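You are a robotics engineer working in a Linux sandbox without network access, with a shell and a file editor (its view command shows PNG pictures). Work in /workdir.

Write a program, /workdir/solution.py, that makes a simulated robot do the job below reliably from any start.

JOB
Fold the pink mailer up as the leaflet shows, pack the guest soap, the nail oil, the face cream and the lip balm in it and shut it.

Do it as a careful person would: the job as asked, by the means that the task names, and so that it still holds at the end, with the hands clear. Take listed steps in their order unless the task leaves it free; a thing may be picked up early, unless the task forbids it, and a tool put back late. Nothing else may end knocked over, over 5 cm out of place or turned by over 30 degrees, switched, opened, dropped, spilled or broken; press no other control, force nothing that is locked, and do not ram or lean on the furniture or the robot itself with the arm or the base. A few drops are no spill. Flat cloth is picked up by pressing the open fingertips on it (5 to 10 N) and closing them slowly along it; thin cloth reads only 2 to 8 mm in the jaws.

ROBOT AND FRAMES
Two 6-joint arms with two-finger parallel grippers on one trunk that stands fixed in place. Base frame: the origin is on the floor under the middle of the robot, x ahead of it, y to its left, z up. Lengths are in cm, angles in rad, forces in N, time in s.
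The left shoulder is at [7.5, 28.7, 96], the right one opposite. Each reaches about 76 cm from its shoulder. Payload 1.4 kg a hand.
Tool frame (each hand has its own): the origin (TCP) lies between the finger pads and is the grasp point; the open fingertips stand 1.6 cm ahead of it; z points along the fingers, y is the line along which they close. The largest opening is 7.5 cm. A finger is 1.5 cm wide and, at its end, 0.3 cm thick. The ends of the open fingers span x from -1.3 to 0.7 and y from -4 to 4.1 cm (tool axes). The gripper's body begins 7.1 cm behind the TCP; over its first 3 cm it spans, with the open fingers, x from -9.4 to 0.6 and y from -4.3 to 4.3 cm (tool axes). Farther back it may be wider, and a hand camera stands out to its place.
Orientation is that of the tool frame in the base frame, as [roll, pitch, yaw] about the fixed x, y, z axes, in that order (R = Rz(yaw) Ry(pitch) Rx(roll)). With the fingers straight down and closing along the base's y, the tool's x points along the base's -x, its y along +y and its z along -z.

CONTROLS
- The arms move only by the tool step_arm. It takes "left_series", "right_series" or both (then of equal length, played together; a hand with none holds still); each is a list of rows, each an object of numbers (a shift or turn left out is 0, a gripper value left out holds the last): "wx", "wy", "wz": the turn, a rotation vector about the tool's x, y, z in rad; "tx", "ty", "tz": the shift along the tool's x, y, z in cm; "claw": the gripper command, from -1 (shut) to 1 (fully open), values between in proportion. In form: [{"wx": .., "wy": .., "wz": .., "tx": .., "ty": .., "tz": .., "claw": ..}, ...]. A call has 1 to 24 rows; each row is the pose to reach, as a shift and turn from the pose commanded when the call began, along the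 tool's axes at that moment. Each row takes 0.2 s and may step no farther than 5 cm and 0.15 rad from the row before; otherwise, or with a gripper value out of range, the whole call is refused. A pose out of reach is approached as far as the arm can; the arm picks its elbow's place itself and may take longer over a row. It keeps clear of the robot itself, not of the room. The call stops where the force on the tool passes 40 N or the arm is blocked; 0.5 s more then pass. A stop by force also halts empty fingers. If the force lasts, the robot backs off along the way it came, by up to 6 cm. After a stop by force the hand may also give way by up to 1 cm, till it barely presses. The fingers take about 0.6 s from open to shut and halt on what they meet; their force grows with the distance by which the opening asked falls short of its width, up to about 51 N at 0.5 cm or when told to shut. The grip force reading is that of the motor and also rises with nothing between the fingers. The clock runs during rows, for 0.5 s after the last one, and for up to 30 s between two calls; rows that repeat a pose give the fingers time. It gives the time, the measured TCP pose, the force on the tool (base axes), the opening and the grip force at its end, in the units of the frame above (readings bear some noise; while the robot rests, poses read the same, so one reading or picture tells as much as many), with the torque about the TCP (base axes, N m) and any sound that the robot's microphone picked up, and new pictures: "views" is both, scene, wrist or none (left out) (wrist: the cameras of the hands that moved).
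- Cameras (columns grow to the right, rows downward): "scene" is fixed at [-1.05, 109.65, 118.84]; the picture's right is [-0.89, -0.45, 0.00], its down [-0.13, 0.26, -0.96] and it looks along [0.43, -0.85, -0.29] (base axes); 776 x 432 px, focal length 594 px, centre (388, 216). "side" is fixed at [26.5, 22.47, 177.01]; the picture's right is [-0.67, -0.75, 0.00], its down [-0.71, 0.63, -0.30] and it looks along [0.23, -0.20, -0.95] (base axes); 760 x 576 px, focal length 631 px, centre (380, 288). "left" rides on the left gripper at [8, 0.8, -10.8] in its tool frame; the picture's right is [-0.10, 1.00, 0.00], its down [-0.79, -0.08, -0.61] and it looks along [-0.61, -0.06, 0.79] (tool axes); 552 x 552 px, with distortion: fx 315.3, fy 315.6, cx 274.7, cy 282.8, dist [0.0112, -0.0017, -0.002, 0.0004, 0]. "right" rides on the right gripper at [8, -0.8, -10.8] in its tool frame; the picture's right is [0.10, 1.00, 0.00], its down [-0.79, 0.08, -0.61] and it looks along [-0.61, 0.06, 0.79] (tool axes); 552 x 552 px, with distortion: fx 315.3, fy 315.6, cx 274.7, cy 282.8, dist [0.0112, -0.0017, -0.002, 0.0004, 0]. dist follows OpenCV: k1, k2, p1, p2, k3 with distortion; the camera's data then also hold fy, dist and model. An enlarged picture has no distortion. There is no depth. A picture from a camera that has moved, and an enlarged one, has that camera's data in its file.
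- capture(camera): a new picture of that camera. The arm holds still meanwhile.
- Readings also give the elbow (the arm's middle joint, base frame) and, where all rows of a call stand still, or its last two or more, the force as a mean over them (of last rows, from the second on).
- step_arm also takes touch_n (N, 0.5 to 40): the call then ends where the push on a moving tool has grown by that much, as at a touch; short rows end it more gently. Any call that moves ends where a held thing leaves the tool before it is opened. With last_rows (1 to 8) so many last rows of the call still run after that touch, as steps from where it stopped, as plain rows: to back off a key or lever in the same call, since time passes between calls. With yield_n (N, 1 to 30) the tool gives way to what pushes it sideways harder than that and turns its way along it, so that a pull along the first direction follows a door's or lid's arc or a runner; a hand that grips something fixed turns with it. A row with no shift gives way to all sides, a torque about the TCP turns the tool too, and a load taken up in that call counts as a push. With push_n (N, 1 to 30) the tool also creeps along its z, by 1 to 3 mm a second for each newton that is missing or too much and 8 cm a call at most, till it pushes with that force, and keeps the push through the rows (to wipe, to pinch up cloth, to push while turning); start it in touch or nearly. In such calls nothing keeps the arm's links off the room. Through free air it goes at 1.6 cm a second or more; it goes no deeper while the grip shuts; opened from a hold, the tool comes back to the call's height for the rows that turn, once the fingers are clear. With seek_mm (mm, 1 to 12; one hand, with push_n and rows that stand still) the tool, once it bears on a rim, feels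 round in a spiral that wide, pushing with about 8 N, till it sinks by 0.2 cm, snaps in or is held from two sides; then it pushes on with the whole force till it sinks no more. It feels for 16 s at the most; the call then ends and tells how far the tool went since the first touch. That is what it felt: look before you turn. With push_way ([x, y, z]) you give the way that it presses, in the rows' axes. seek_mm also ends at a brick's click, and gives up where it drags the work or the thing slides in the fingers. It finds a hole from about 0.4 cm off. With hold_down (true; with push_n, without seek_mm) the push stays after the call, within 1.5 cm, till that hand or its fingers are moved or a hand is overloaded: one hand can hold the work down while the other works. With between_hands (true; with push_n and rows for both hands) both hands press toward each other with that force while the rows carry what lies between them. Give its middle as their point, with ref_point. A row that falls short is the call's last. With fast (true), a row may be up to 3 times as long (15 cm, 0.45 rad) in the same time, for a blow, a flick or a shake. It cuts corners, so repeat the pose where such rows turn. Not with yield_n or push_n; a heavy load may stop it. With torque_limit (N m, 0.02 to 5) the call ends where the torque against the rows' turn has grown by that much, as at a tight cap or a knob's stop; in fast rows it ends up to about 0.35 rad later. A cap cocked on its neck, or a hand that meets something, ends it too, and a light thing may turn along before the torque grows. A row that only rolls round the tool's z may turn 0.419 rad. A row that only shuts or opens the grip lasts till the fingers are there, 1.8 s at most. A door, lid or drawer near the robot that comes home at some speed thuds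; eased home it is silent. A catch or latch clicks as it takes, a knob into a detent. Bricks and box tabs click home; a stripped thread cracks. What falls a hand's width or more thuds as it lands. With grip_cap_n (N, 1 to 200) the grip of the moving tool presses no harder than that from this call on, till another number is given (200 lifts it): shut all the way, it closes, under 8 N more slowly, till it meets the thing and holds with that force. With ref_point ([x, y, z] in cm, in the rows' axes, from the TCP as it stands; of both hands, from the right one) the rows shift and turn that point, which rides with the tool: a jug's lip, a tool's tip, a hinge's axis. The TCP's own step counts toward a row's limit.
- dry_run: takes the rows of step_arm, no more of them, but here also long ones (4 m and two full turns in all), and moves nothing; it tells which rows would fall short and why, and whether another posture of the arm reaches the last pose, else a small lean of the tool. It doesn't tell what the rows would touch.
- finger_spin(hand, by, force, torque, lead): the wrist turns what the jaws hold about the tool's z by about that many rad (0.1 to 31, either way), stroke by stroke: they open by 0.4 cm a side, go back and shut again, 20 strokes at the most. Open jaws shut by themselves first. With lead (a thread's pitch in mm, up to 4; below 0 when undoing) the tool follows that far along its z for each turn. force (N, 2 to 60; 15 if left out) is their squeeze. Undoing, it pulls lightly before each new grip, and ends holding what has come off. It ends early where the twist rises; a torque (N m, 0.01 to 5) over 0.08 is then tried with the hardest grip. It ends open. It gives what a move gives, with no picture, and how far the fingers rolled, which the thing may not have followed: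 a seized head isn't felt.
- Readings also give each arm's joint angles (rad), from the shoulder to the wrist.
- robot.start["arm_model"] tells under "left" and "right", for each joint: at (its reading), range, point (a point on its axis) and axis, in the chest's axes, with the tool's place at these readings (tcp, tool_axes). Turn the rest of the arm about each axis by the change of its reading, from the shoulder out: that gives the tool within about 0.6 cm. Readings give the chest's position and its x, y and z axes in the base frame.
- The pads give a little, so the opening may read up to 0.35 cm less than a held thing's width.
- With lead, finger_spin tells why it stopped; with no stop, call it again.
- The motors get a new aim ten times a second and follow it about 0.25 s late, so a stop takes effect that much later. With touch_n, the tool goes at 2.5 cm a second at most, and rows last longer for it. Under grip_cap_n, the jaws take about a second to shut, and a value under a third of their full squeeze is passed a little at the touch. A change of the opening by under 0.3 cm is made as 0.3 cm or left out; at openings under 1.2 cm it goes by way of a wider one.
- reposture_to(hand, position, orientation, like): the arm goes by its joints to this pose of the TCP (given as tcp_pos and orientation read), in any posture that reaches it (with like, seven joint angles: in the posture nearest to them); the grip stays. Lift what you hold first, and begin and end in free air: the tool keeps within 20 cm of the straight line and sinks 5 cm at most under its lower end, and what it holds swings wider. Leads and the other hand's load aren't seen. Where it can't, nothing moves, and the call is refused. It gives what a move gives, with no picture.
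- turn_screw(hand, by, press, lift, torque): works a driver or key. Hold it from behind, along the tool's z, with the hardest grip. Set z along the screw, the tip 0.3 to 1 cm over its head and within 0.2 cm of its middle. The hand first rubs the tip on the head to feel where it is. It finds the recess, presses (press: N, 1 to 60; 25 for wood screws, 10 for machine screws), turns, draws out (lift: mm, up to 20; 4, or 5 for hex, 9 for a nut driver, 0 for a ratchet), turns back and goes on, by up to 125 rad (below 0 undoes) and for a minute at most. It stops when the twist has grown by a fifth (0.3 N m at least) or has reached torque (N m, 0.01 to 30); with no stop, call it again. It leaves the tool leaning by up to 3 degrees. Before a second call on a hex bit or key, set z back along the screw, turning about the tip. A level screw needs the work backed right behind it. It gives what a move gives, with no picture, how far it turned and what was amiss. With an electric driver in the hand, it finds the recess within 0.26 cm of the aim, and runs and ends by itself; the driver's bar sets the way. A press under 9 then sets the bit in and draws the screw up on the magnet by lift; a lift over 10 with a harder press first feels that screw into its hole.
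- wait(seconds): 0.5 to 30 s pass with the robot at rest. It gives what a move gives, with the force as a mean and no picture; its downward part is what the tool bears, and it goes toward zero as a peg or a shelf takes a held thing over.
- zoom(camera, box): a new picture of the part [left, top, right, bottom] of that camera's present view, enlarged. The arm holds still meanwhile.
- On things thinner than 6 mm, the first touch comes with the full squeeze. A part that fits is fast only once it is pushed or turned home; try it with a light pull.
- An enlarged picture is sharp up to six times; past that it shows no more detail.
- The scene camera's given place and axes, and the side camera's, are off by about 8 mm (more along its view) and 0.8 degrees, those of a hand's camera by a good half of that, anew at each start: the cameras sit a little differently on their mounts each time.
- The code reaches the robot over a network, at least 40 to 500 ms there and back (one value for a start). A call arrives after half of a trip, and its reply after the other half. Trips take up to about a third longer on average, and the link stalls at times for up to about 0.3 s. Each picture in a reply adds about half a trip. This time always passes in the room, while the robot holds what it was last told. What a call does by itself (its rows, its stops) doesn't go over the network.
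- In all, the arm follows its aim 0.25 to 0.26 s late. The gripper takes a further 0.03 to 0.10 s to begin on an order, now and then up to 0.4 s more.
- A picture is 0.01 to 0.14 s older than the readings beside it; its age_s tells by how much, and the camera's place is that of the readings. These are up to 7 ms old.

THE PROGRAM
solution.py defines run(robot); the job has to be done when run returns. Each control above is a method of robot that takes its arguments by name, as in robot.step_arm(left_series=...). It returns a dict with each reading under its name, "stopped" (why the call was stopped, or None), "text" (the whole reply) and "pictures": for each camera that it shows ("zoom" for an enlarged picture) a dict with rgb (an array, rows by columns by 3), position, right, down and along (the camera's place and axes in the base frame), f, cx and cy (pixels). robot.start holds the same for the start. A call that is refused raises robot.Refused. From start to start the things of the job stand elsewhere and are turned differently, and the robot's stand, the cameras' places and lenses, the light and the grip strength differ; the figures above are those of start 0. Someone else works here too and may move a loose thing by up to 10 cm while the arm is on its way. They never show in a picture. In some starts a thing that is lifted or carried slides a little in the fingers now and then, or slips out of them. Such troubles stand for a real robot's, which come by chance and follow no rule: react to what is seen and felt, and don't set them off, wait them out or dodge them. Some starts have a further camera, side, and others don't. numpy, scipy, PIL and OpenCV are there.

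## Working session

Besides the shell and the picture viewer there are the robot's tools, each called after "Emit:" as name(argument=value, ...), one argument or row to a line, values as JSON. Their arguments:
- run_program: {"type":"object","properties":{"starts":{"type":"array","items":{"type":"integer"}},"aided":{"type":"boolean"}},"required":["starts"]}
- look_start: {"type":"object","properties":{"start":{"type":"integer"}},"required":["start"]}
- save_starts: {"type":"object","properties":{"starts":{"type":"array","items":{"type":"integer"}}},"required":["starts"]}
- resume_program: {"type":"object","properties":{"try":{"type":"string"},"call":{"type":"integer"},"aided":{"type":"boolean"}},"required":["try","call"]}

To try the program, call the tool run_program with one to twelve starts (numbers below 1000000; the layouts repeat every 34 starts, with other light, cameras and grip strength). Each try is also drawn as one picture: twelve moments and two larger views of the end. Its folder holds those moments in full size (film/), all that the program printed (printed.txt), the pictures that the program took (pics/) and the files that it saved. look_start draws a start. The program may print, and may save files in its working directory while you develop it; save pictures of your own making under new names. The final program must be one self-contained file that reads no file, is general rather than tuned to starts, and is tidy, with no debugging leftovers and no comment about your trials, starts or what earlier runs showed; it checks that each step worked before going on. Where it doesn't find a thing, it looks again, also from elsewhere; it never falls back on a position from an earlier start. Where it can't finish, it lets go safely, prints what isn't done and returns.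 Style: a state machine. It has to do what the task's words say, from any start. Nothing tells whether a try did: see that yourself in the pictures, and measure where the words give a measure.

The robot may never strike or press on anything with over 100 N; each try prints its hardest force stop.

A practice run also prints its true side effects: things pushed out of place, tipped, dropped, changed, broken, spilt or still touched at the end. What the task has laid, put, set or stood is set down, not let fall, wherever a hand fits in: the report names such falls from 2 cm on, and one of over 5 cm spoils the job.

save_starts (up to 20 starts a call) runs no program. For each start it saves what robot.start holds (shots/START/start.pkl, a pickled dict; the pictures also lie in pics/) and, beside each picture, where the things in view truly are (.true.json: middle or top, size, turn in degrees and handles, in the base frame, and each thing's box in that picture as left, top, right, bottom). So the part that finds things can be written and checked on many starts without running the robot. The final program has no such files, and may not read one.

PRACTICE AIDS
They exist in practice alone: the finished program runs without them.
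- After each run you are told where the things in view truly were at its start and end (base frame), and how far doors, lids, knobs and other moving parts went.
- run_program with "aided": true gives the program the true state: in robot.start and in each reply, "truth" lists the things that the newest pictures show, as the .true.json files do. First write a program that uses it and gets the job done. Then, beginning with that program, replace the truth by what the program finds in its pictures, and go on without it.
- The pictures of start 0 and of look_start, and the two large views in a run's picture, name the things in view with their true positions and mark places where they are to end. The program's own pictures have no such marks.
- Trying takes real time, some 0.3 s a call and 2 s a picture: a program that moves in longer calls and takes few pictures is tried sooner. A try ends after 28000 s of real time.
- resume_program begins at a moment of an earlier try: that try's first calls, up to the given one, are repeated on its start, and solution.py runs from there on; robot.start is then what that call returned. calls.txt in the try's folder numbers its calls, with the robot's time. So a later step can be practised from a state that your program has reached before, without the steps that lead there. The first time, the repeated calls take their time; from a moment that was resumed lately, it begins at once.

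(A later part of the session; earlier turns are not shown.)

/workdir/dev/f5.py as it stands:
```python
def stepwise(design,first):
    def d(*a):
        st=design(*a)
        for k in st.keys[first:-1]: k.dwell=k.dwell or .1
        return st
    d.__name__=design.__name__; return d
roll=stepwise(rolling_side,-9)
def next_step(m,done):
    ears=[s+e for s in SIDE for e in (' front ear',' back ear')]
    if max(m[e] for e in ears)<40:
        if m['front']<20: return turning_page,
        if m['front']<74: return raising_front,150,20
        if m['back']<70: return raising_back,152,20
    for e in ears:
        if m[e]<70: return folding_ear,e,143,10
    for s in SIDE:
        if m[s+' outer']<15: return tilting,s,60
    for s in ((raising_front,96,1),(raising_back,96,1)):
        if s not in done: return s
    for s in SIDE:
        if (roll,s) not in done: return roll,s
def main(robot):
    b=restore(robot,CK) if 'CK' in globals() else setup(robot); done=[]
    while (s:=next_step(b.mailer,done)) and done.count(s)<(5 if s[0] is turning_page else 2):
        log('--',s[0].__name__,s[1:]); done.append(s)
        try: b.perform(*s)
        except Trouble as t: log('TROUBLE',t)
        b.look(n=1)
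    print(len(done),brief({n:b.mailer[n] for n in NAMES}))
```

```bash
cd /workdir && ls && wc -l src/*.py dev/x.py dev/f5.py solution.py
```

```text
dev
lg.sh
mk.sh
pics
rs.sh
runs
shots
solution.py
src
start0
   203 src/a_base.py
   157 src/b_box.py
   272 src/c_vision.py
   119 src/d_room.py
   189 src/e_rig.py
   305 src/f_strokes.py
   148 src/g_plan.py
   205 src/h_bench.py
    69 dev/x.py
    29 dev/f5.py
  1754 solution.py
  3450 total
```

```bash
cd /workdir && cat dev/f5.py && cat dev/x.py
```

```text
def stepwise(design,first):
    def d(*a):
        st=design(*a)
        for k in st.keys[first:-1]: k.dwell=k.dwell or .1
        return st
    d.__name__=design.__name__; return d
roll=stepwise(rolling_side,-9)
def next_step(m,done):
    ears=[s+e for s in SIDE for e in (' front ear',' back ear')]
    if max(m[e] for e in ears)<40:
        if m['front']<20: return turning_page,
        if m['front']<74: return raising_front,150,20
        if m['back']<70: return raising_back,152,20
    for e in ears:
        if m[e]<70: return folding_ear,e,143,10
    for s in SIDE:
        if m[s+' outer']<15: return tilting,s,60
    for s in ((raising_front,96,1),(raising_back,96,1)):
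        if s not in done: return s
    for s in SIDE:
        if (roll,s) not in done: return roll,s
def main(robot):
    b=restore(robot,CK) if 'CK' in globals() else setup(robot); done=[]
    while (s:=next_step(b.mailer,done)) and done.count(s)<(5 if s[0] is turning_page else 2):
        log('--',s[0].__name__,s[1:]); done.append(s)
        try: b.perform(*s)
        except Trouble as t: log('TROUBLE',t)
        b.look(n=1)
    print(len(done),brief({n:b.mailer[n] for n in NAMES}))

import traceback, time, base64, zlib
def calibrate(rig, cal, hand, count):
    arm=rig.arms[hand]; views=[]
    target=apply(on_table(cal.places[-1]),np.array([[5.,0,0]]))[0]
    for far in (32,38,45,55,70):
        q=rig.viewpoints(hand,target,(far-10,far))
        if len(q)>200: break
    chosen=[arm.aim]
    for k in range(count):
        d=np.linalg.norm((q[:,None]-np.array(chosen))*[1,1,1,1,1,.6],axis=2).min(1); chosen.append(q[d.argmax()])
    chosen=chosen[1:]
    while chosen:
        g=chosen.pop(int(np.argmin([np.abs(c-arm.aim).max() for c in chosen])))
        rig.travel(hand,g,WIDE,margin=3); arm.lags.append((arm.told-arm.q)*arm.way)
        v=rig.view(hand); ok=cal.add(v); views.append(v)
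        log(' ',hand,ok,round(cal.misfit),pp(cal.places[-1]),'track',(arm.pose-arm.aimed_pose)[:3,3])
    return views
def full_truth(b): return zoom(b.rig.robot,'scene',b.mailer.pose[:3,3]+[0,0,5],60).get('truth') or []
def tip_force(a):
    M=np.array([yielding(a.hand,a.q,e) for e in np.eye(3)]).T; w=1/np.array([.3,.6,.5,.4,.4,.4])
    return np.linalg.lstsq(np.r_[M*w[:,None],.0005*np.eye(3)],np.r_[(a.aim-a.q)*w,0,0,0],rcond=None)[0]
def checkpoint(b,tag):
    d=dict(arms={h:{k:(v if k not in('model','balance') else v.__dict__) for k,v in a.__dict__.items()} for h,a in b.rig.arms.items()},room={k:v.astype(np.float16) if k!='free' else v for k,v in b.rig.room.__dict__.items() if k!='near'},mailer=b.mailer.__dict__,holder=b.holder,held=b.held,off=b.off,side=b.side)
    open(f'ck{b.rig.robot.n:03d}.txt','w').write(base64.b85encode(zlib.compress(pickle.dumps(d))).decode()); log('CHECKPOINT',b.rig.robot.n,tag)
def restore(robot,txt):
    d=min((pickle.loads(zlib.decompress(base64.b85decode(t))) for t in txt[:1 if Spy.twin else 99]),key=lambda d:sum(np.abs(x['q']-np.delete(robot.start[h+'_joint angles'],2)).sum() for h,x in d['arms'].items())); rig=Rig.__new__(Rig); rig.robot=Spy(robot); rig.random=np.random.default_rng(1); rig.reply=robot.start; rig.arms={}
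    for h,x in d['arms'].items():
        a=rig.arms[h]=Arm.__new__(Arm); a.__dict__.update(x); a.model=ArmModel(h,None); a.model.__dict__.update(x['model']); a.balance=WhiteBalance(); a.balance.__dict__.update(x['balance']); a.read(robot.start)
    rig.room=Room(); rig.room.__dict__.update(d['room']); rig.room.set_heights(np.where(rig.room.depth<0,-5,rig.room.heights))
    b=DevBench(rig); b.mailer=Mailer(d['mailer']['place'],d['mailer']['angles']); b.holder=d['holder']; b.held=d.get('held'); b.off=d['off']; b.side=d['side']; return b
class DevBench(Bench):
    def make(b,st,p):
        log(plan_text(st,p),'call',b.rig.robot.n); Bench.make(b,st,p)
    def follow(b,hand,poses,openings,forces=np.zeros((1,3))):
        Bench.follow(b,hand,poses,openings,forces)
        if not getattr(b,'watch',1): return
        r=b.rig.robot; rep=b.rig.reply; tip=(poses[-1]@[0,0,TIP,1])[:3]; T=zoom(r,'scene',(tip+b.mailer.pose[:3,3]+[0,0,4])/2,44)['truth']; z=[t['centre'][2]-74 for t in T if t['name']=='pink mailer']
        log('     ',r.n,hand[0],pp(true_place(T)),brief(true_angles(T)),'err',np.round(((b.rig.arms[hand].pose@[0,0,TIP,1])[:3]-tip)@b.mailer.pose[:3,:3],1),'F',np.round(tip_force(b.rig.arms[hand])@b.mailer.pose[:3,:3],1),'jaw',round(rep[hand+'_opening'],2))
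    def let_go(b):
        b.watch=0; Bench.let_go(b); b.watch=1
    def hold(b,*a):
        b.watch=0; Bench.hold(b,*a); b.watch=1
    def look(b,tag='',n=2):
        rig=b.rig; T=full_truth(b); p=true_place(T); A=true_angles(T)
        if p is not None: P=b.off@on_table(p); p=np.array([*P[:2,3],np.arctan2(P[1,0],P[0,0])])
        b.mailer=m=b.mailer.changed(A,p); hand='right' if b.holder=='left' else 'left'; arm=rig.arms[hand]; views=[]; t=apply(m.pose,np.array([[2.,0,4]]))[0]
        for far in (36,45,60):
            q=rig.viewpoints(hand,t,(far-10,far),m)
            if len(q)>30: break
        for k in range(n):
            q=rig.random.permutation(q); rig.travel(hand,q[np.argmin(np.abs(q[:6]-arm.aim).max(1))],WIDE,m); views.append(rig.view(hand)); pickle.dump(m.__dict__,open(f'true{rig.robot.n:03d}.pkl','wb'))
        f,sd=refine(m,views,np.r_[.5,.5,2*DEG,[3*DEG]*17],(5,3,3,2))
        log(f'{rig.robot.t:.0f}s',tag,'true',pp(p),brief(A),'| est',brief({k:f[k] for k in NAMES if k not in A}),'\n     fit',pp(f.place-m.place),brief({k:f[k]-m[k] for k in A}))
        b.mailer=m.changed({k:f[k] for k in NAMES[1:] if k not in A},f.place); checkpoint(b,tag)
def setup(robot):
    robot=Spy(robot); rig=Rig(robot); cal=Calibration({h:a.model for h,a in rig.arms.items()}); p0=true_place(robot.truth)
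    views=[rig.view(h,robot.start['pictures'][h]) for h in SIDE]; cal.add(views[0])
    rig.travel('right',PARKED['right']); views+=calibrate(rig,cal,'left',7)
    for t in ((55,-15),(66,18),(48,52),(30,22)):
        t=np.array([*t,TABLE]); q=rig.viewpoints('left',t,(35,60)); c=rig.arms['left'].model.camera(q)[:,:3,3]
        rig.travel('left',q[np.argmax(unit(c-t)[:,2]+c[:,2]/100-.1*np.abs(q-rig.arms['left'].aim).max(1))],margin=3); views.append(rig.view('left')); cal.add(views[-1])
    rig.travel('left',PARKED['left']); views+=calibrate(rig,cal,'right',8)
    for v in views: v.pose=rig.arms[v.hand].model.camera(v.q,v.way)
    b=DevBench(rig); b.mailer=Mailer(cal.places[-1]); rig.room.survey(views,b.mailer); b.off=b.mailer.pose@inv(on_table(p0)); b.side='side' in robot.start['pictures']
    log('true',pp(p0),'est',pp(b.mailer.place),'edge',-rig.room.depth[0,70]); checkpoint(b,'calibrated'); return b
def run(robot):
    try: main(robot)
    except Exception: log(traceback.format_exc()); print(traceback.format_exc()[-300:])
```

Emit:
run_program(
  starts=[4,15,0,18,2],
  aided=true,
)

```text
start 4: the program ran to its end; ended at 240 s after 115 calls; force stops 0; side effects: none; picture: runs/037_start4/film.png
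truly, at the start (base frame, cm): pink mailer middle [42.2, 14.6, 74.1], turned -95.0 degrees; guest soap middle [43.9, -30.7, 75.6], turned 105.0 degrees; pink mailer inside top [42.6, 14.6, 74.3], turned -95.0 degrees; nail oil middle [51.5, -20.0, 75.8], turned 105.0 degrees; face cream middle [41.7, -22.2, 75.9], turned 105.0 degrees; lip balm middle [53.7, -28.4, 75.4], turned 105.0 degrees; pink mailer front wall middle [33.7, 15.3, 74.1], turned to 0.0 degrees (shut 90.0, open 0.0); pink mailer right front ear middle [32.9, 3.8, 74.1], turned to -0.0 degrees (shut 90.0, open 0.0); pink mailer right outer wall middle [41.3, 2.4, 74.1], turned to -0.0 degrees (shut 90.0, open 0.0); pink mailer right wall top middle [41.0, -0.9, 74.1], turned to 0.0 degrees (shut 90.0, open 0.0); pink mailer left front ear middle [34.8, 26.7, 74.1], turned to -0.0 degrees (shut 90.0, open 0.0); pink mailer right inner wall middle [40.7, -4.0, 74.1], turned to 0.0 degrees (shut 90.0, open 0.0); pink mailer back wall middle [50.8, 13.9, 74.1], turned to -0.0 degrees (shut 90.0, open 0.0); pink mailer right back ear middle [49.7, 2.5, 74.1], turned to 0.0 degrees (shut 90.0, open 0.0); pink mailer left outer wall middle [43.2, 26.8, 74.1], turned to -0.0 degrees (shut 90.0, open 0.0); pink mailer left wall top middle [43.5, 30.0, 74.1], turned to 0.0 degrees (shut 90.0, open 0.0)
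truly, at the end (base frame, cm): pink mailer middle [43.8, 15.2, 74.2], turned -97.0 degrees; guest soap middle [43.9, -30.7, 75.6], turned 105.0 degrees; pink mailer inside top [44.2, 15.2, 74.3], turned -97.0 degrees; nail oil middle [51.5, -20.0, 75.8], turned 105.0 degrees; face cream middle [41.7, -22.2, 75.9], turned 105.0 degrees; lip balm middle [53.7, -28.4, 75.4], turned 105.0 degrees; pink mailer right outer wall middle [42.2, 3.1, 74.2], turned to 0.0 degrees (shut 90.0, open 0.0); pink mailer right wall top middle [41.8, -0.1, 74.2], turned to -0.0 degrees (shut 90.0, open 0.0); pink mailer right back ear middle [50.2, 2.8, 75.7], turned to -0.1 degrees (shut 90.0, open 0.0); pink mailer right inner wall middle [41.4, -3.3, 74.2], turned to 0.4 degrees (shut 90.0, open 0.0); pink mailer right front ear middle [35.4, 4.7, 76.6], turned to -0.2 degrees (shut 90.0, open 0.0); pink mailer right lid wing middle [57.5, 3.1, 80.5], turned to -0.0 degrees (shut 90.0, open 0.0); pink mailer back wall middle [51.8, 14.2, 75.8], turned to 33.9 degrees (shut 90.0, open 0.0); pink mailer front wall middle [36.8, 16.1, 76.7], turned to 60.9 degrees (shut 90.0, open 0.0); pink mailer lid middle [58.7, 13.3, 80.5], turned to 0.2 degrees (shut 90.0, open 0.0); pink mailer tuck flap middle [65.3, 12.5, 85.0], turned to 0.0 degrees (shut 90.0, open 0.0)
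truly, parts that move: pink mailer front wall turns from 90 (shut) to 0 (open) degrees: 0 at the start, -0.3 to 106 on the way, 60.9 at the end; pink mailer right front ear turns from 90 (shut) to 0 (open) degrees: -0 at the start, -0.2 to -0 on the way, -0.2 at the end; pink mailer right outer wall turns from 90 (shut) to 0 (open) degrees: -0 at the start, -0 to 0.3 on the way, 0 at the end; pink mailer right wall top turns from 90 (shut) to 0 (open) degrees: 0 at the start, -0.1 to 0.4 on the way, -0 at the end; pink mailer left front ear turns from 90 (shut) to 0 (open) degrees: -0 at the start, -0 to 0.1 on the way, 0 at the end; pink mailer right inner wall turns from 90 (shut) to 0 (open) degrees: 0 at the start, -0.1 to 0.7 on the way, 0.4 at the end; pink mailer back wall turns from 90 (shut) to 0 (open) degrees: -0 at the start, -0 to 76.2 on the way, 33.9 at the end; pink mailer right back ear turns from 90 (shut) to 0 (open) degrees: 0 at the start, -2.7 to 0 on the way, -0.1 at the end
5 front=61 back=34

start 15: the program ran to its end; ended at 886 s after 407 calls; force stops 0; side effects: gift is still touched; picture: runs/037_start15/film.png
truly, at the start (base frame, cm): pink mailer middle [35.4, 8.7, 74.1], turned -89.0 degrees; guest soap middle [44.9, -35.0, 75.6], turned 157.0 degrees; pink mailer inside top [35.8, 8.7, 74.3], turned -89.0 degrees; nail oil middle [41.0, -22.5, 75.8], turned 157.0 degrees; face cream middle [36.9, -31.6, 75.9], turned 157.0 degrees; lip balm middle [49.1, -25.8, 75.4], turned 157.0 degrees; pink mailer front wall middle [26.9, 8.5, 74.1], turned to 0.0 degrees (shut 90.0, open 0.0); pink mailer right front ear middle [27.3, -3.0, 74.1], turned to -0.0 degrees (shut 90.0, open 0.0); gift goods board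 middle [43.0, -28.7, 74.3], turned 157.0 degrees; pink mailer right outer wall middle [35.8, -3.5, 74.1], turned to -0.0 degrees (shut 90.0, open 0.0); pink mailer right wall top middle [35.8, -6.8, 74.1], turned to 0.0 degrees (shut 90.0, open 0.0); pink mailer left front ear middle [26.7, 20.0, 74.1], turned to -0.0 degrees (shut 90.0, open 0.0); pink mailer right inner wall middle [35.9, -9.9, 74.1], turned to 0.0 degrees (shut 90.0, open 0.0); pink mailer back wall middle [44.0, 8.9, 74.1], turned to -0.0 degrees (shut 90.0, open 0.0); pink mailer left outer wall middle [35.1, 21.0, 74.1], turned to -0.0 degrees (shut 90.0, open 0.0); pink mailer right back ear middle [44.2, -2.5, 74.1], turned to 0.0 degrees (shut 90.0, open 0.0)
truly, at the end (base frame, cm): pink mailer middle [46.6, 6.6, 74.1], turned -65.0 degrees; guest soap middle [44.9, -35.0, 75.6], turned 157.0 degrees; pink mailer inside top [47.0, 6.7, 74.3], turned -65.0 degrees; nail oil middle [41.0, -22.5, 75.8], turned 157.0 degrees; face cream middle [36.9, -31.6, 75.9], turned 157.0 degrees; lip balm middle [49.1, -25.8, 75.4], turned 157.0 degrees; pink mailer front wall middle [40.9, 3.9, 77.0], turned to 77.2 degrees (shut 90.0, open 0.0); pink mailer back wall middle [52.4, 9.3, 77.0], turned to 75.9 degrees (shut 90.0, open 0.0); pink mailer left front ear middle [39.3, 13.2, 77.4], turned to 86.4 degrees (shut 90.0, open 0.0); pink mailer left back ear middle [46.2, 16.7, 77.4], turned to 81.3 degrees (shut 90.0, open 0.0); pink mailer left outer wall middle [41.9, 16.7, 76.4], turned to 51.4 degrees (shut 90.0, open 0.0); pink mailer left inner wall middle [42.1, 16.3, 81.0], turned to 65.2 degrees (shut 90.0, open 0.0); pink mailer left wall top middle [41.1, 18.3, 79.0], turned to 27.9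 degrees (shut 90.0, open 0.0); pink mailer right front ear middle [47.0, -3.3, 77.4], turned to 87.3 degrees (shut 90.0, open 0.0); pink mailer right back ear middle [54.1, -0.2, 77.4], turned to 83.5 degrees (shut 90.0, open 0.0); pink mailer lid middle [54.3, 10.1, 85.1], turned to -0.2 degrees (shut 90.0, open 0.0)
truly, parts that move: pink mailer front wall turns from 90 (shut) to 0 (open) degrees: 0 at the start, -1.1 to 136.9 on the way, 77.2 at the end; pink mailer right front ear turns from 90 (shut) to 0 (open) degrees: -0 at the start, -3.1 to 146.7 on the way, 87.3 at the end; pink mailer right outer wall turns from 90 (shut) to 0 (open) degrees: -0 at the start, -0 to 94 on the way, 52.2 at the end; pink mailer right wall top turns from 90 (shut) to 0 (open) degrees: 0 at the start, -0.1 to 61.3 on the way, 29.8 at the end; pink mailer left front ear turns from 90 (shut) to 0 (open) degrees: -0 at the start, -3.1 to 145.4 on the way, 86.4 at the end; pink mailer right inner wall turns from 90 (shut) to 0 (open) degrees: 0 at the start, -0.1 to 114.8 on the way, 65.2 at the end; pink mailer back wall turns from 90 (shut) to 0 (open) degrees: -0 at the start, -0.1 to 89.6 on the way, 75.9 at the end; pink mailer left outer wall turns from 90 (shut) to 0 (open) degrees: -0 at the start, -0 to 93.2 on the way, 51.4 at the end
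18 front=77 back=76 lfe=86 lbe=81 lo=51 lt=29 li=65 lw=10 rfe=87 rbe=84 ro=52 rt=30 ri=65

start 0: the program ran to its end; ended at 517 s after 215 calls; force stops 0; side effects: none; picture: runs/037_start0/film.png
truly, at the start (base frame, cm): pink mailer middle [38.8, 15.2, 74.1], turned -89.0 degrees; guest soap middle [48.0, -21.3, 75.6], turned 52.0 degrees; pink mailer inside top [39.2, 15.3, 74.3], turned -89.0 degrees; nail oil middle [61.1, -20.9, 75.8], turned 52.0 degrees; face cream middle [53.5, -14.5, 75.9], turned 52.0 degrees; lip balm middle [55.7, -27.7, 75.4], turned 52.0 degrees; pink mailer right front ear middle [30.6, 3.6, 74.1], turned to -0.0 degrees (shut 90.0, open 0.0); pink mailer front wall middle [30.3, 15.1, 74.1], turned to 0.0 degrees (shut 90.0, open 0.0); pink mailer right outer wall middle [39.0, 3.0, 74.1], turned to -0.0 degrees (shut 90.0, open 0.0); pink mailer right wall top middle [39.1, -0.2, 74.1], turned to 0.0 degrees (shut 90.0, open 0.0); pink mailer right inner wall middle [39.2, -3.4, 74.1], turned to 0.0 degrees (shut 90.0, open 0.0); pink mailer left front ear middle [30.2, 26.6, 74.1], turned to -0.0 degrees (shut 90.0, open 0.0); pink mailer right back ear middle [47.4, 3.9, 74.1], turned to 0.0 degrees (shut 90.0, open 0.0); pink mailer back wall middle [47.4, 15.4, 74.1], turned to -0.0 degrees (shut 90.0, open 0.0); pink mailer left outer wall middle [38.6, 27.5, 74.1], turned to -0.0 degrees (shut 90.0, open 0.0); pink mailer left wall top middle [38.5, 30.7, 74.1], turned to 0.0 degrees (shut 90.0, open 0.0)
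truly, at the end (base frame, cm): pink mailer middle [32.3, 15.6, 74.1], turned -99.0 degrees; guest soap middle [48.0, -21.3, 75.6], turned 52.0 degrees; pink mailer inside top [32.7, 15.5, 74.3], turned -99.0 degrees; nail oil middle [61.1, -20.9, 75.8], turned 52.0 degrees; face cream middle [53.5, -14.5, 75.9], turned 52.0 degrees; lip balm middle [55.7, -27.7, 75.4], turned 52.0 degrees; pink mailer front wall middle [25.9, 16.6, 76.9], turned to 72.6 degrees (shut 90.0, open 0.0); pink mailer left front ear middle [29.7, 25.3, 77.5], turned to 85.3 degrees (shut 90.0, open 0.0); pink mailer left outer wall middle [34.2, 27.4, 75.5], turned to 27.7 degrees (shut 90.0, open 0.0); pink mailer right front ear middle [26.8, 7.2, 77.5], turned to 86.1 degrees (shut 90.0, open 0.0); pink mailer left back ear middle [37.8, 24.1, 77.5], turned to 83.6 degrees (shut 90.0, open 0.0); pink mailer left wall top middle [34.7, 30.2, 77.0], turned to 1.0 degrees (shut 90.0, open 0.0); pink mailer back wall middle [38.7, 14.6, 76.9], turned to 73.1 degrees (shut 90.0, open 0.0); pink mailer left inner wall middle [35.1, 32.9, 78.6], turned to 1.1 degrees (shut 90.0, open 0.0); pink mailer lid middle [41.1, 14.2, 85.0], turned to 0.6 degrees (shut 90.0, open 0.0); pink mailer left lid wing middle [42.5, 24.4, 85.1], turned to 6.4 degrees (shut 90.0, open 0.0)
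truly, parts that move: pink mailer right front ear turns from 90 (shut) to 0 (open) degrees: -0 at the start, -3 to 146.1 on the way, 86.1 at the end; pink mailer front wall turns from 90 (shut) to 0 (open) degrees: 0 at the start, -2.5 to 136.9 on the way, 72.6 at the end; pink mailer right outer wall turns from 90 (shut) to 0 (open) degrees: -0 at the start, -0 to 54.9 on the way, 27.9 at the end; pink mailer right wall top turns from 90 (shut) to 0 (open) degrees: 0 at the start, -0.3 to 0 on the way, -0.2 at the end; pink mailer right inner wall turns from 90 (shut) to 0 (open) degrees: 0 at the start, 0 to 0.3 on the way, 0.2 at the end; pink mailer left front ear turns from 90 (shut) to 0 (open) degrees: -0 at the start, -3 to 144.7 on the way, 85.3 at the end; pink mailer right back ear turns from 90 (shut) to 0 (open) degrees: 0 at the start, -6.7 to 137.5 on the way, 80.9 at the end; pink mailer back wall turns from 90 (shut) to 0 (open) degrees: -0 at the start, -0 to 81.3 on the way, 73.1 at the end
 return _wrapfunc(a, 'argmin', axis=axis, out=out, **kwds)
    return bound(*args, **kwds)
ValueError: attempt to get argmin of an empty sequence

start 18: the program ran to its end; ended at 819 s after 374 calls; force stops 0; side effects: none; picture: runs/037_start18/film.png
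truly, at the start (base frame, cm): pink mailer middle [33.6, 25.7, 74.1], turned -81.0 degrees; guest soap middle [31.3, -7.9, 75.6], turned 0.0 degrees; pink mailer inside top [34.0, 25.8, 74.3], turned -81.0 degrees; nail oil middle [39.7, -17.9, 75.8], turned 0.0 degrees; face cream middle [40.0, -7.9, 75.9], turned 0.0 degrees; lip balm middle [31.0, -17.9, 75.4], turned 0.0 degrees; pink mailer right outer wall middle [35.5, 13.6, 74.1], turned to -0.0 degrees (shut 90.0, open 0.0); pink mailer right wall top middle [36.1, 10.4, 74.1], turned to 0.0 degrees (shut 90.0, open 0.0); pink mailer right back ear middle [43.7, 15.7, 74.1], turned to 0.0 degrees (shut 90.0, open 0.0); pink mailer right front ear middle [27.1, 13.0, 74.1], turned to -0.0 degrees (shut 90.0, open 0.0); pink mailer back wall middle [42.1, 27.1, 74.1], turned to -0.0 degrees (shut 90.0, open 0.0); pink mailer front wall middle [25.2, 24.4, 74.1], turned to 0.0 degrees (shut 90.0, open 0.0); gift goods board middle [35.5, -12.9, 74.3], turned 0.0 degrees; pink mailer right inner wall middle [36.6, 7.3, 74.1], turned to 0.0 degrees (shut 90.0, open 0.0); pink mailer right lid wing middle [52.1, 18.2, 74.1], turned to 0.0 degrees (shut 90.0, open 0.0); pink mailer lid middle [50.3, 28.4, 74.1], turned to -0.0 degrees (shut 90.0, open 0.0)
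truly, at the end (base frame, cm): pink mailer middle [34.6, 19.7, 74.1], turned -83.0 degrees; guest soap middle [31.3, -7.9, 75.6], turned 0.0 degrees; pink mailer inside top [35.0, 19.8, 74.3], turned -83.0 degrees; nail oil middle [39.7, -17.9, 75.8], turned 0.0 degrees; face cream middle [40.0, -7.9, 75.9], turned 0.0 degrees; lip balm middle [31.0, -17.9, 75.4], turned 0.0 degrees; pink mailer right inner wall middle [35.8, 9.2, 80.8], turned to 60.9 degrees (shut 90.0, open 0.0); pink mailer right wall top middle [36.1, 6.8, 79.0], turned to 36.3 degrees (shut 90.0, open 0.0); pink mailer right front ear middle [32.1, 10.2, 77.3], turned to 85.1 degrees (shut 90.0, open 0.0); pink mailer right outer wall middle [35.9, 8.6, 76.4], turned to 50.4 degrees (shut 90.0, open 0.0); pink mailer right back ear middle [39.3, 11.1, 77.3], turned to 85.8 degrees (shut 90.0, open 0.0); pink mailer right lid wing middle [43.3, 10.4, 85.4], turned to -0.0 degrees (shut 90.0, open 0.0); pink mailer left inner wall middle [33.2, 30.6, 80.6], turned to 67.1 degrees (shut 90.0, open 0.0); pink mailer front wall middle [28.5, 19.0, 77.0], turned to 80.9 degrees (shut 90.0, open 0.0); pink mailer lid middle [42.0, 20.6, 85.3], turned to 0.6 degrees (shut 90.0, open 0.0); pink mailer left wall top middle [32.9, 33.0, 78.7], turned to 33.7 degrees (shut 90.0, open 0.0)
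truly, parts that move: pink mailer right outer wall turns from 90 (shut) to 0 (open) degrees: -0 at the start, -0.1 to 91.6 on the way, 50.4 at the end; pink mailer right wall top turns from 90 (shut) to 0 (open) degrees: 0 at the start, -0.1 to 71.6 on the way, 36.3 at the end; pink mailer right back ear turns from 90 (shut) to 0 (open) degrees: 0 at the start, -10 to 144.4 on the way, 85.8 at the end; pink mailer right front ear turns from 90 (shut) to 0 (open) degrees: -0 at the start, -4.7 to 143.1 on the way, 85.1 at the end; pink mailer back wall turns from 90 (shut) to 0 (open) degrees: -0 at the start, -0 to 90.7 on the way, 80.3 at the end; pink mailer front wall turns from 90 (shut) to 0 (open) degrees: 0 at the start, 0 to 138.1 on the way, 80.9 at the end; pink mailer right inner wall turns from 90 (shut) to 0 (open) degrees: 0 at the start, -0.2 to 119.7 on the way, 60.9 at the end; pink mailer right lid wing turns from 90 (shut) to 0 (open) degrees: 0 at the start, -0.9 to 0.3 on the way, -0 at the end
15 front=81 back=80 lfe=85 lbe=81 lo=47 lt=32 li=67 lw=17 rfe=85 rbe=87 ro=50 rt=36 ri=61

start 2: the program ran to its end; ended at 847 s after 367 calls; force stops 0; side effects: gift is still touched; picture: runs/037_start2/film.png
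truly, at the start (base frame, cm): pink mailer middle [42.3, 26.3, 74.1], turned -96.0 degrees; guest soap middle [40.2, -17.2, 75.6], turned 58.0 degrees; pink mailer inside top [42.7, 26.3, 74.3], turned -96.0 degrees; nail oil middle [53.1, -15.4, 75.8], turned 58.0 degrees; face cream middle [44.7, -9.9, 75.9], turned 58.0 degrees; lip balm middle [48.5, -22.8, 75.4], turned 58.0 degrees; pink mailer right front ear middle [32.8, 15.8, 74.1], turned to -0.0 degrees (shut 90.0, open 0.0); pink mailer right wall top middle [40.7, 10.9, 74.1], turned to 0.0 degrees (shut 90.0, open 0.0); pink mailer right inner wall middle [40.4, 7.7, 74.1], turned to 0.0 degrees (shut 90.0, open 0.0); pink mailer right outer wall middle [41.1, 14.1, 74.1], turned to -0.0 degrees (shut 90.0, open 0.0); pink mailer front wall middle [33.9, 27.2, 74.1], turned to 0.0 degrees (shut 90.0, open 0.0); pink mailer right back ear middle [49.5, 14.0, 74.1], turned to 0.0 degrees (shut 90.0, open 0.0); pink mailer back wall middle [50.9, 25.4, 74.1], turned to -0.0 degrees (shut 90.0, open 0.0); pink mailer right lid wing middle [58.2, 14.2, 74.1], turned to 0.0 degrees (shut 90.0, open 0.0); pink mailer left front ear middle [35.2, 38.6, 74.1], turned to -0.0 degrees (shut 90.0, open 0.0); pink mailer left outer wall middle [43.6, 38.5, 74.1], turned to -0.0 degrees (shut 90.0, open 0.0)
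truly, at the end (base frame, cm): pink mailer middle [36.1, 11.6, 74.1], turned -86.0 degrees; guest soap middle [40.2, -17.2, 75.6], turned 58.0 degrees; pink mailer inside top [36.5, 11.6, 74.3], turned -86.0 degrees; nail oil middle [53.1, -15.4, 75.8], turned 58.0 degrees; face cream middle [44.7, -9.9, 75.9], turned 58.0 degrees; lip balm middle [48.5, -22.8, 75.4], turned 58.0 degrees; pink mailer front wall middle [29.8, 11.2, 76.9], turned to 76.9 degrees (shut 90.0, open 0.0); pink mailer left front ear middle [31.6, 20.5, 77.4], turned to 85.6 degrees (shut 90.0, open 0.0); pink mailer back wall middle [42.4, 12.0, 77.0], turned to 76.5 degrees (shut 90.0, open 0.0); pink mailer left outer wall middle [35.3, 22.7, 76.4], turned to 50.2 degrees (shut 90.0, open 0.0); pink mailer left back ear middle [39.3, 21.1, 77.4], turned to 82.7 degrees (shut 90.0, open 0.0); pink mailer left inner wall middle [35.4, 22.5, 81.1], turned to 59.7 degrees (shut 90.0, open 0.0); pink mailer right front ear middle [32.8, 2.2, 77.4], turned to 85.3 degrees (shut 90.0, open 0.0); pink mailer left wall top middle [35.2, 24.6, 79.0], turned to 30.9 degrees (shut 90.0, open 0.0); pink mailer right back ear middle [40.5, 2.6, 77.4], turned to 85.1 degrees (shut 90.0, open 0.0); pink mailer right outer wall middle [36.8, 0.4, 76.4], turned to 51.4 degrees (shut 90.0, open 0.0)
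truly, parts that move: pink mailer right front ear turns from 90 (shut) to 0 (open) degrees: -0 at the start, -1.5 to 143.5 on the way, 85.3 at the end; pink mailer right wall top turns from 90 (shut) to 0 (open) degrees: 0 at the start, -0.3 to 58.2 on the way, 29.5 at the end; pink mailer right inner wall turns from 90 (shut) to 0 (open) degrees: 0 at the start, 0 to 114.1 on the way, 65.7 at the end; pink mailer right outer wall turns from 90 (shut) to 0 (open) degrees: -0 at the start, -0.6 to 93.7 on the way, 51.4 at the end; pink mailer front wall turns from 90 (shut) to 0 (open) degrees: 0 at the start, -0.6 to 135.5 on the way, 76.9 at the end; pink mailer right back ear turns from 90 (shut) to 0 (open) degrees: 0 at the start, -11.9 to 143.1 on the way, 85.1 at the end; pink mailer back wall turns from 90 (shut) to 0 (open) degrees: -0 at the start, -0.5 to 90.6 on the way, 76.5 at the end; pink mailer right lid wing turns from 90 (shut) to 0 (open) degrees: 0 at the start, -0.1 to 0.1 on the way, 0 at the end
16 front=77 back=76 lfe=86 lbe=82 lo=50 lt=33 li=60 lw=15 rfe=85 rbe=85 ro=51 rt=30 ri=66
```

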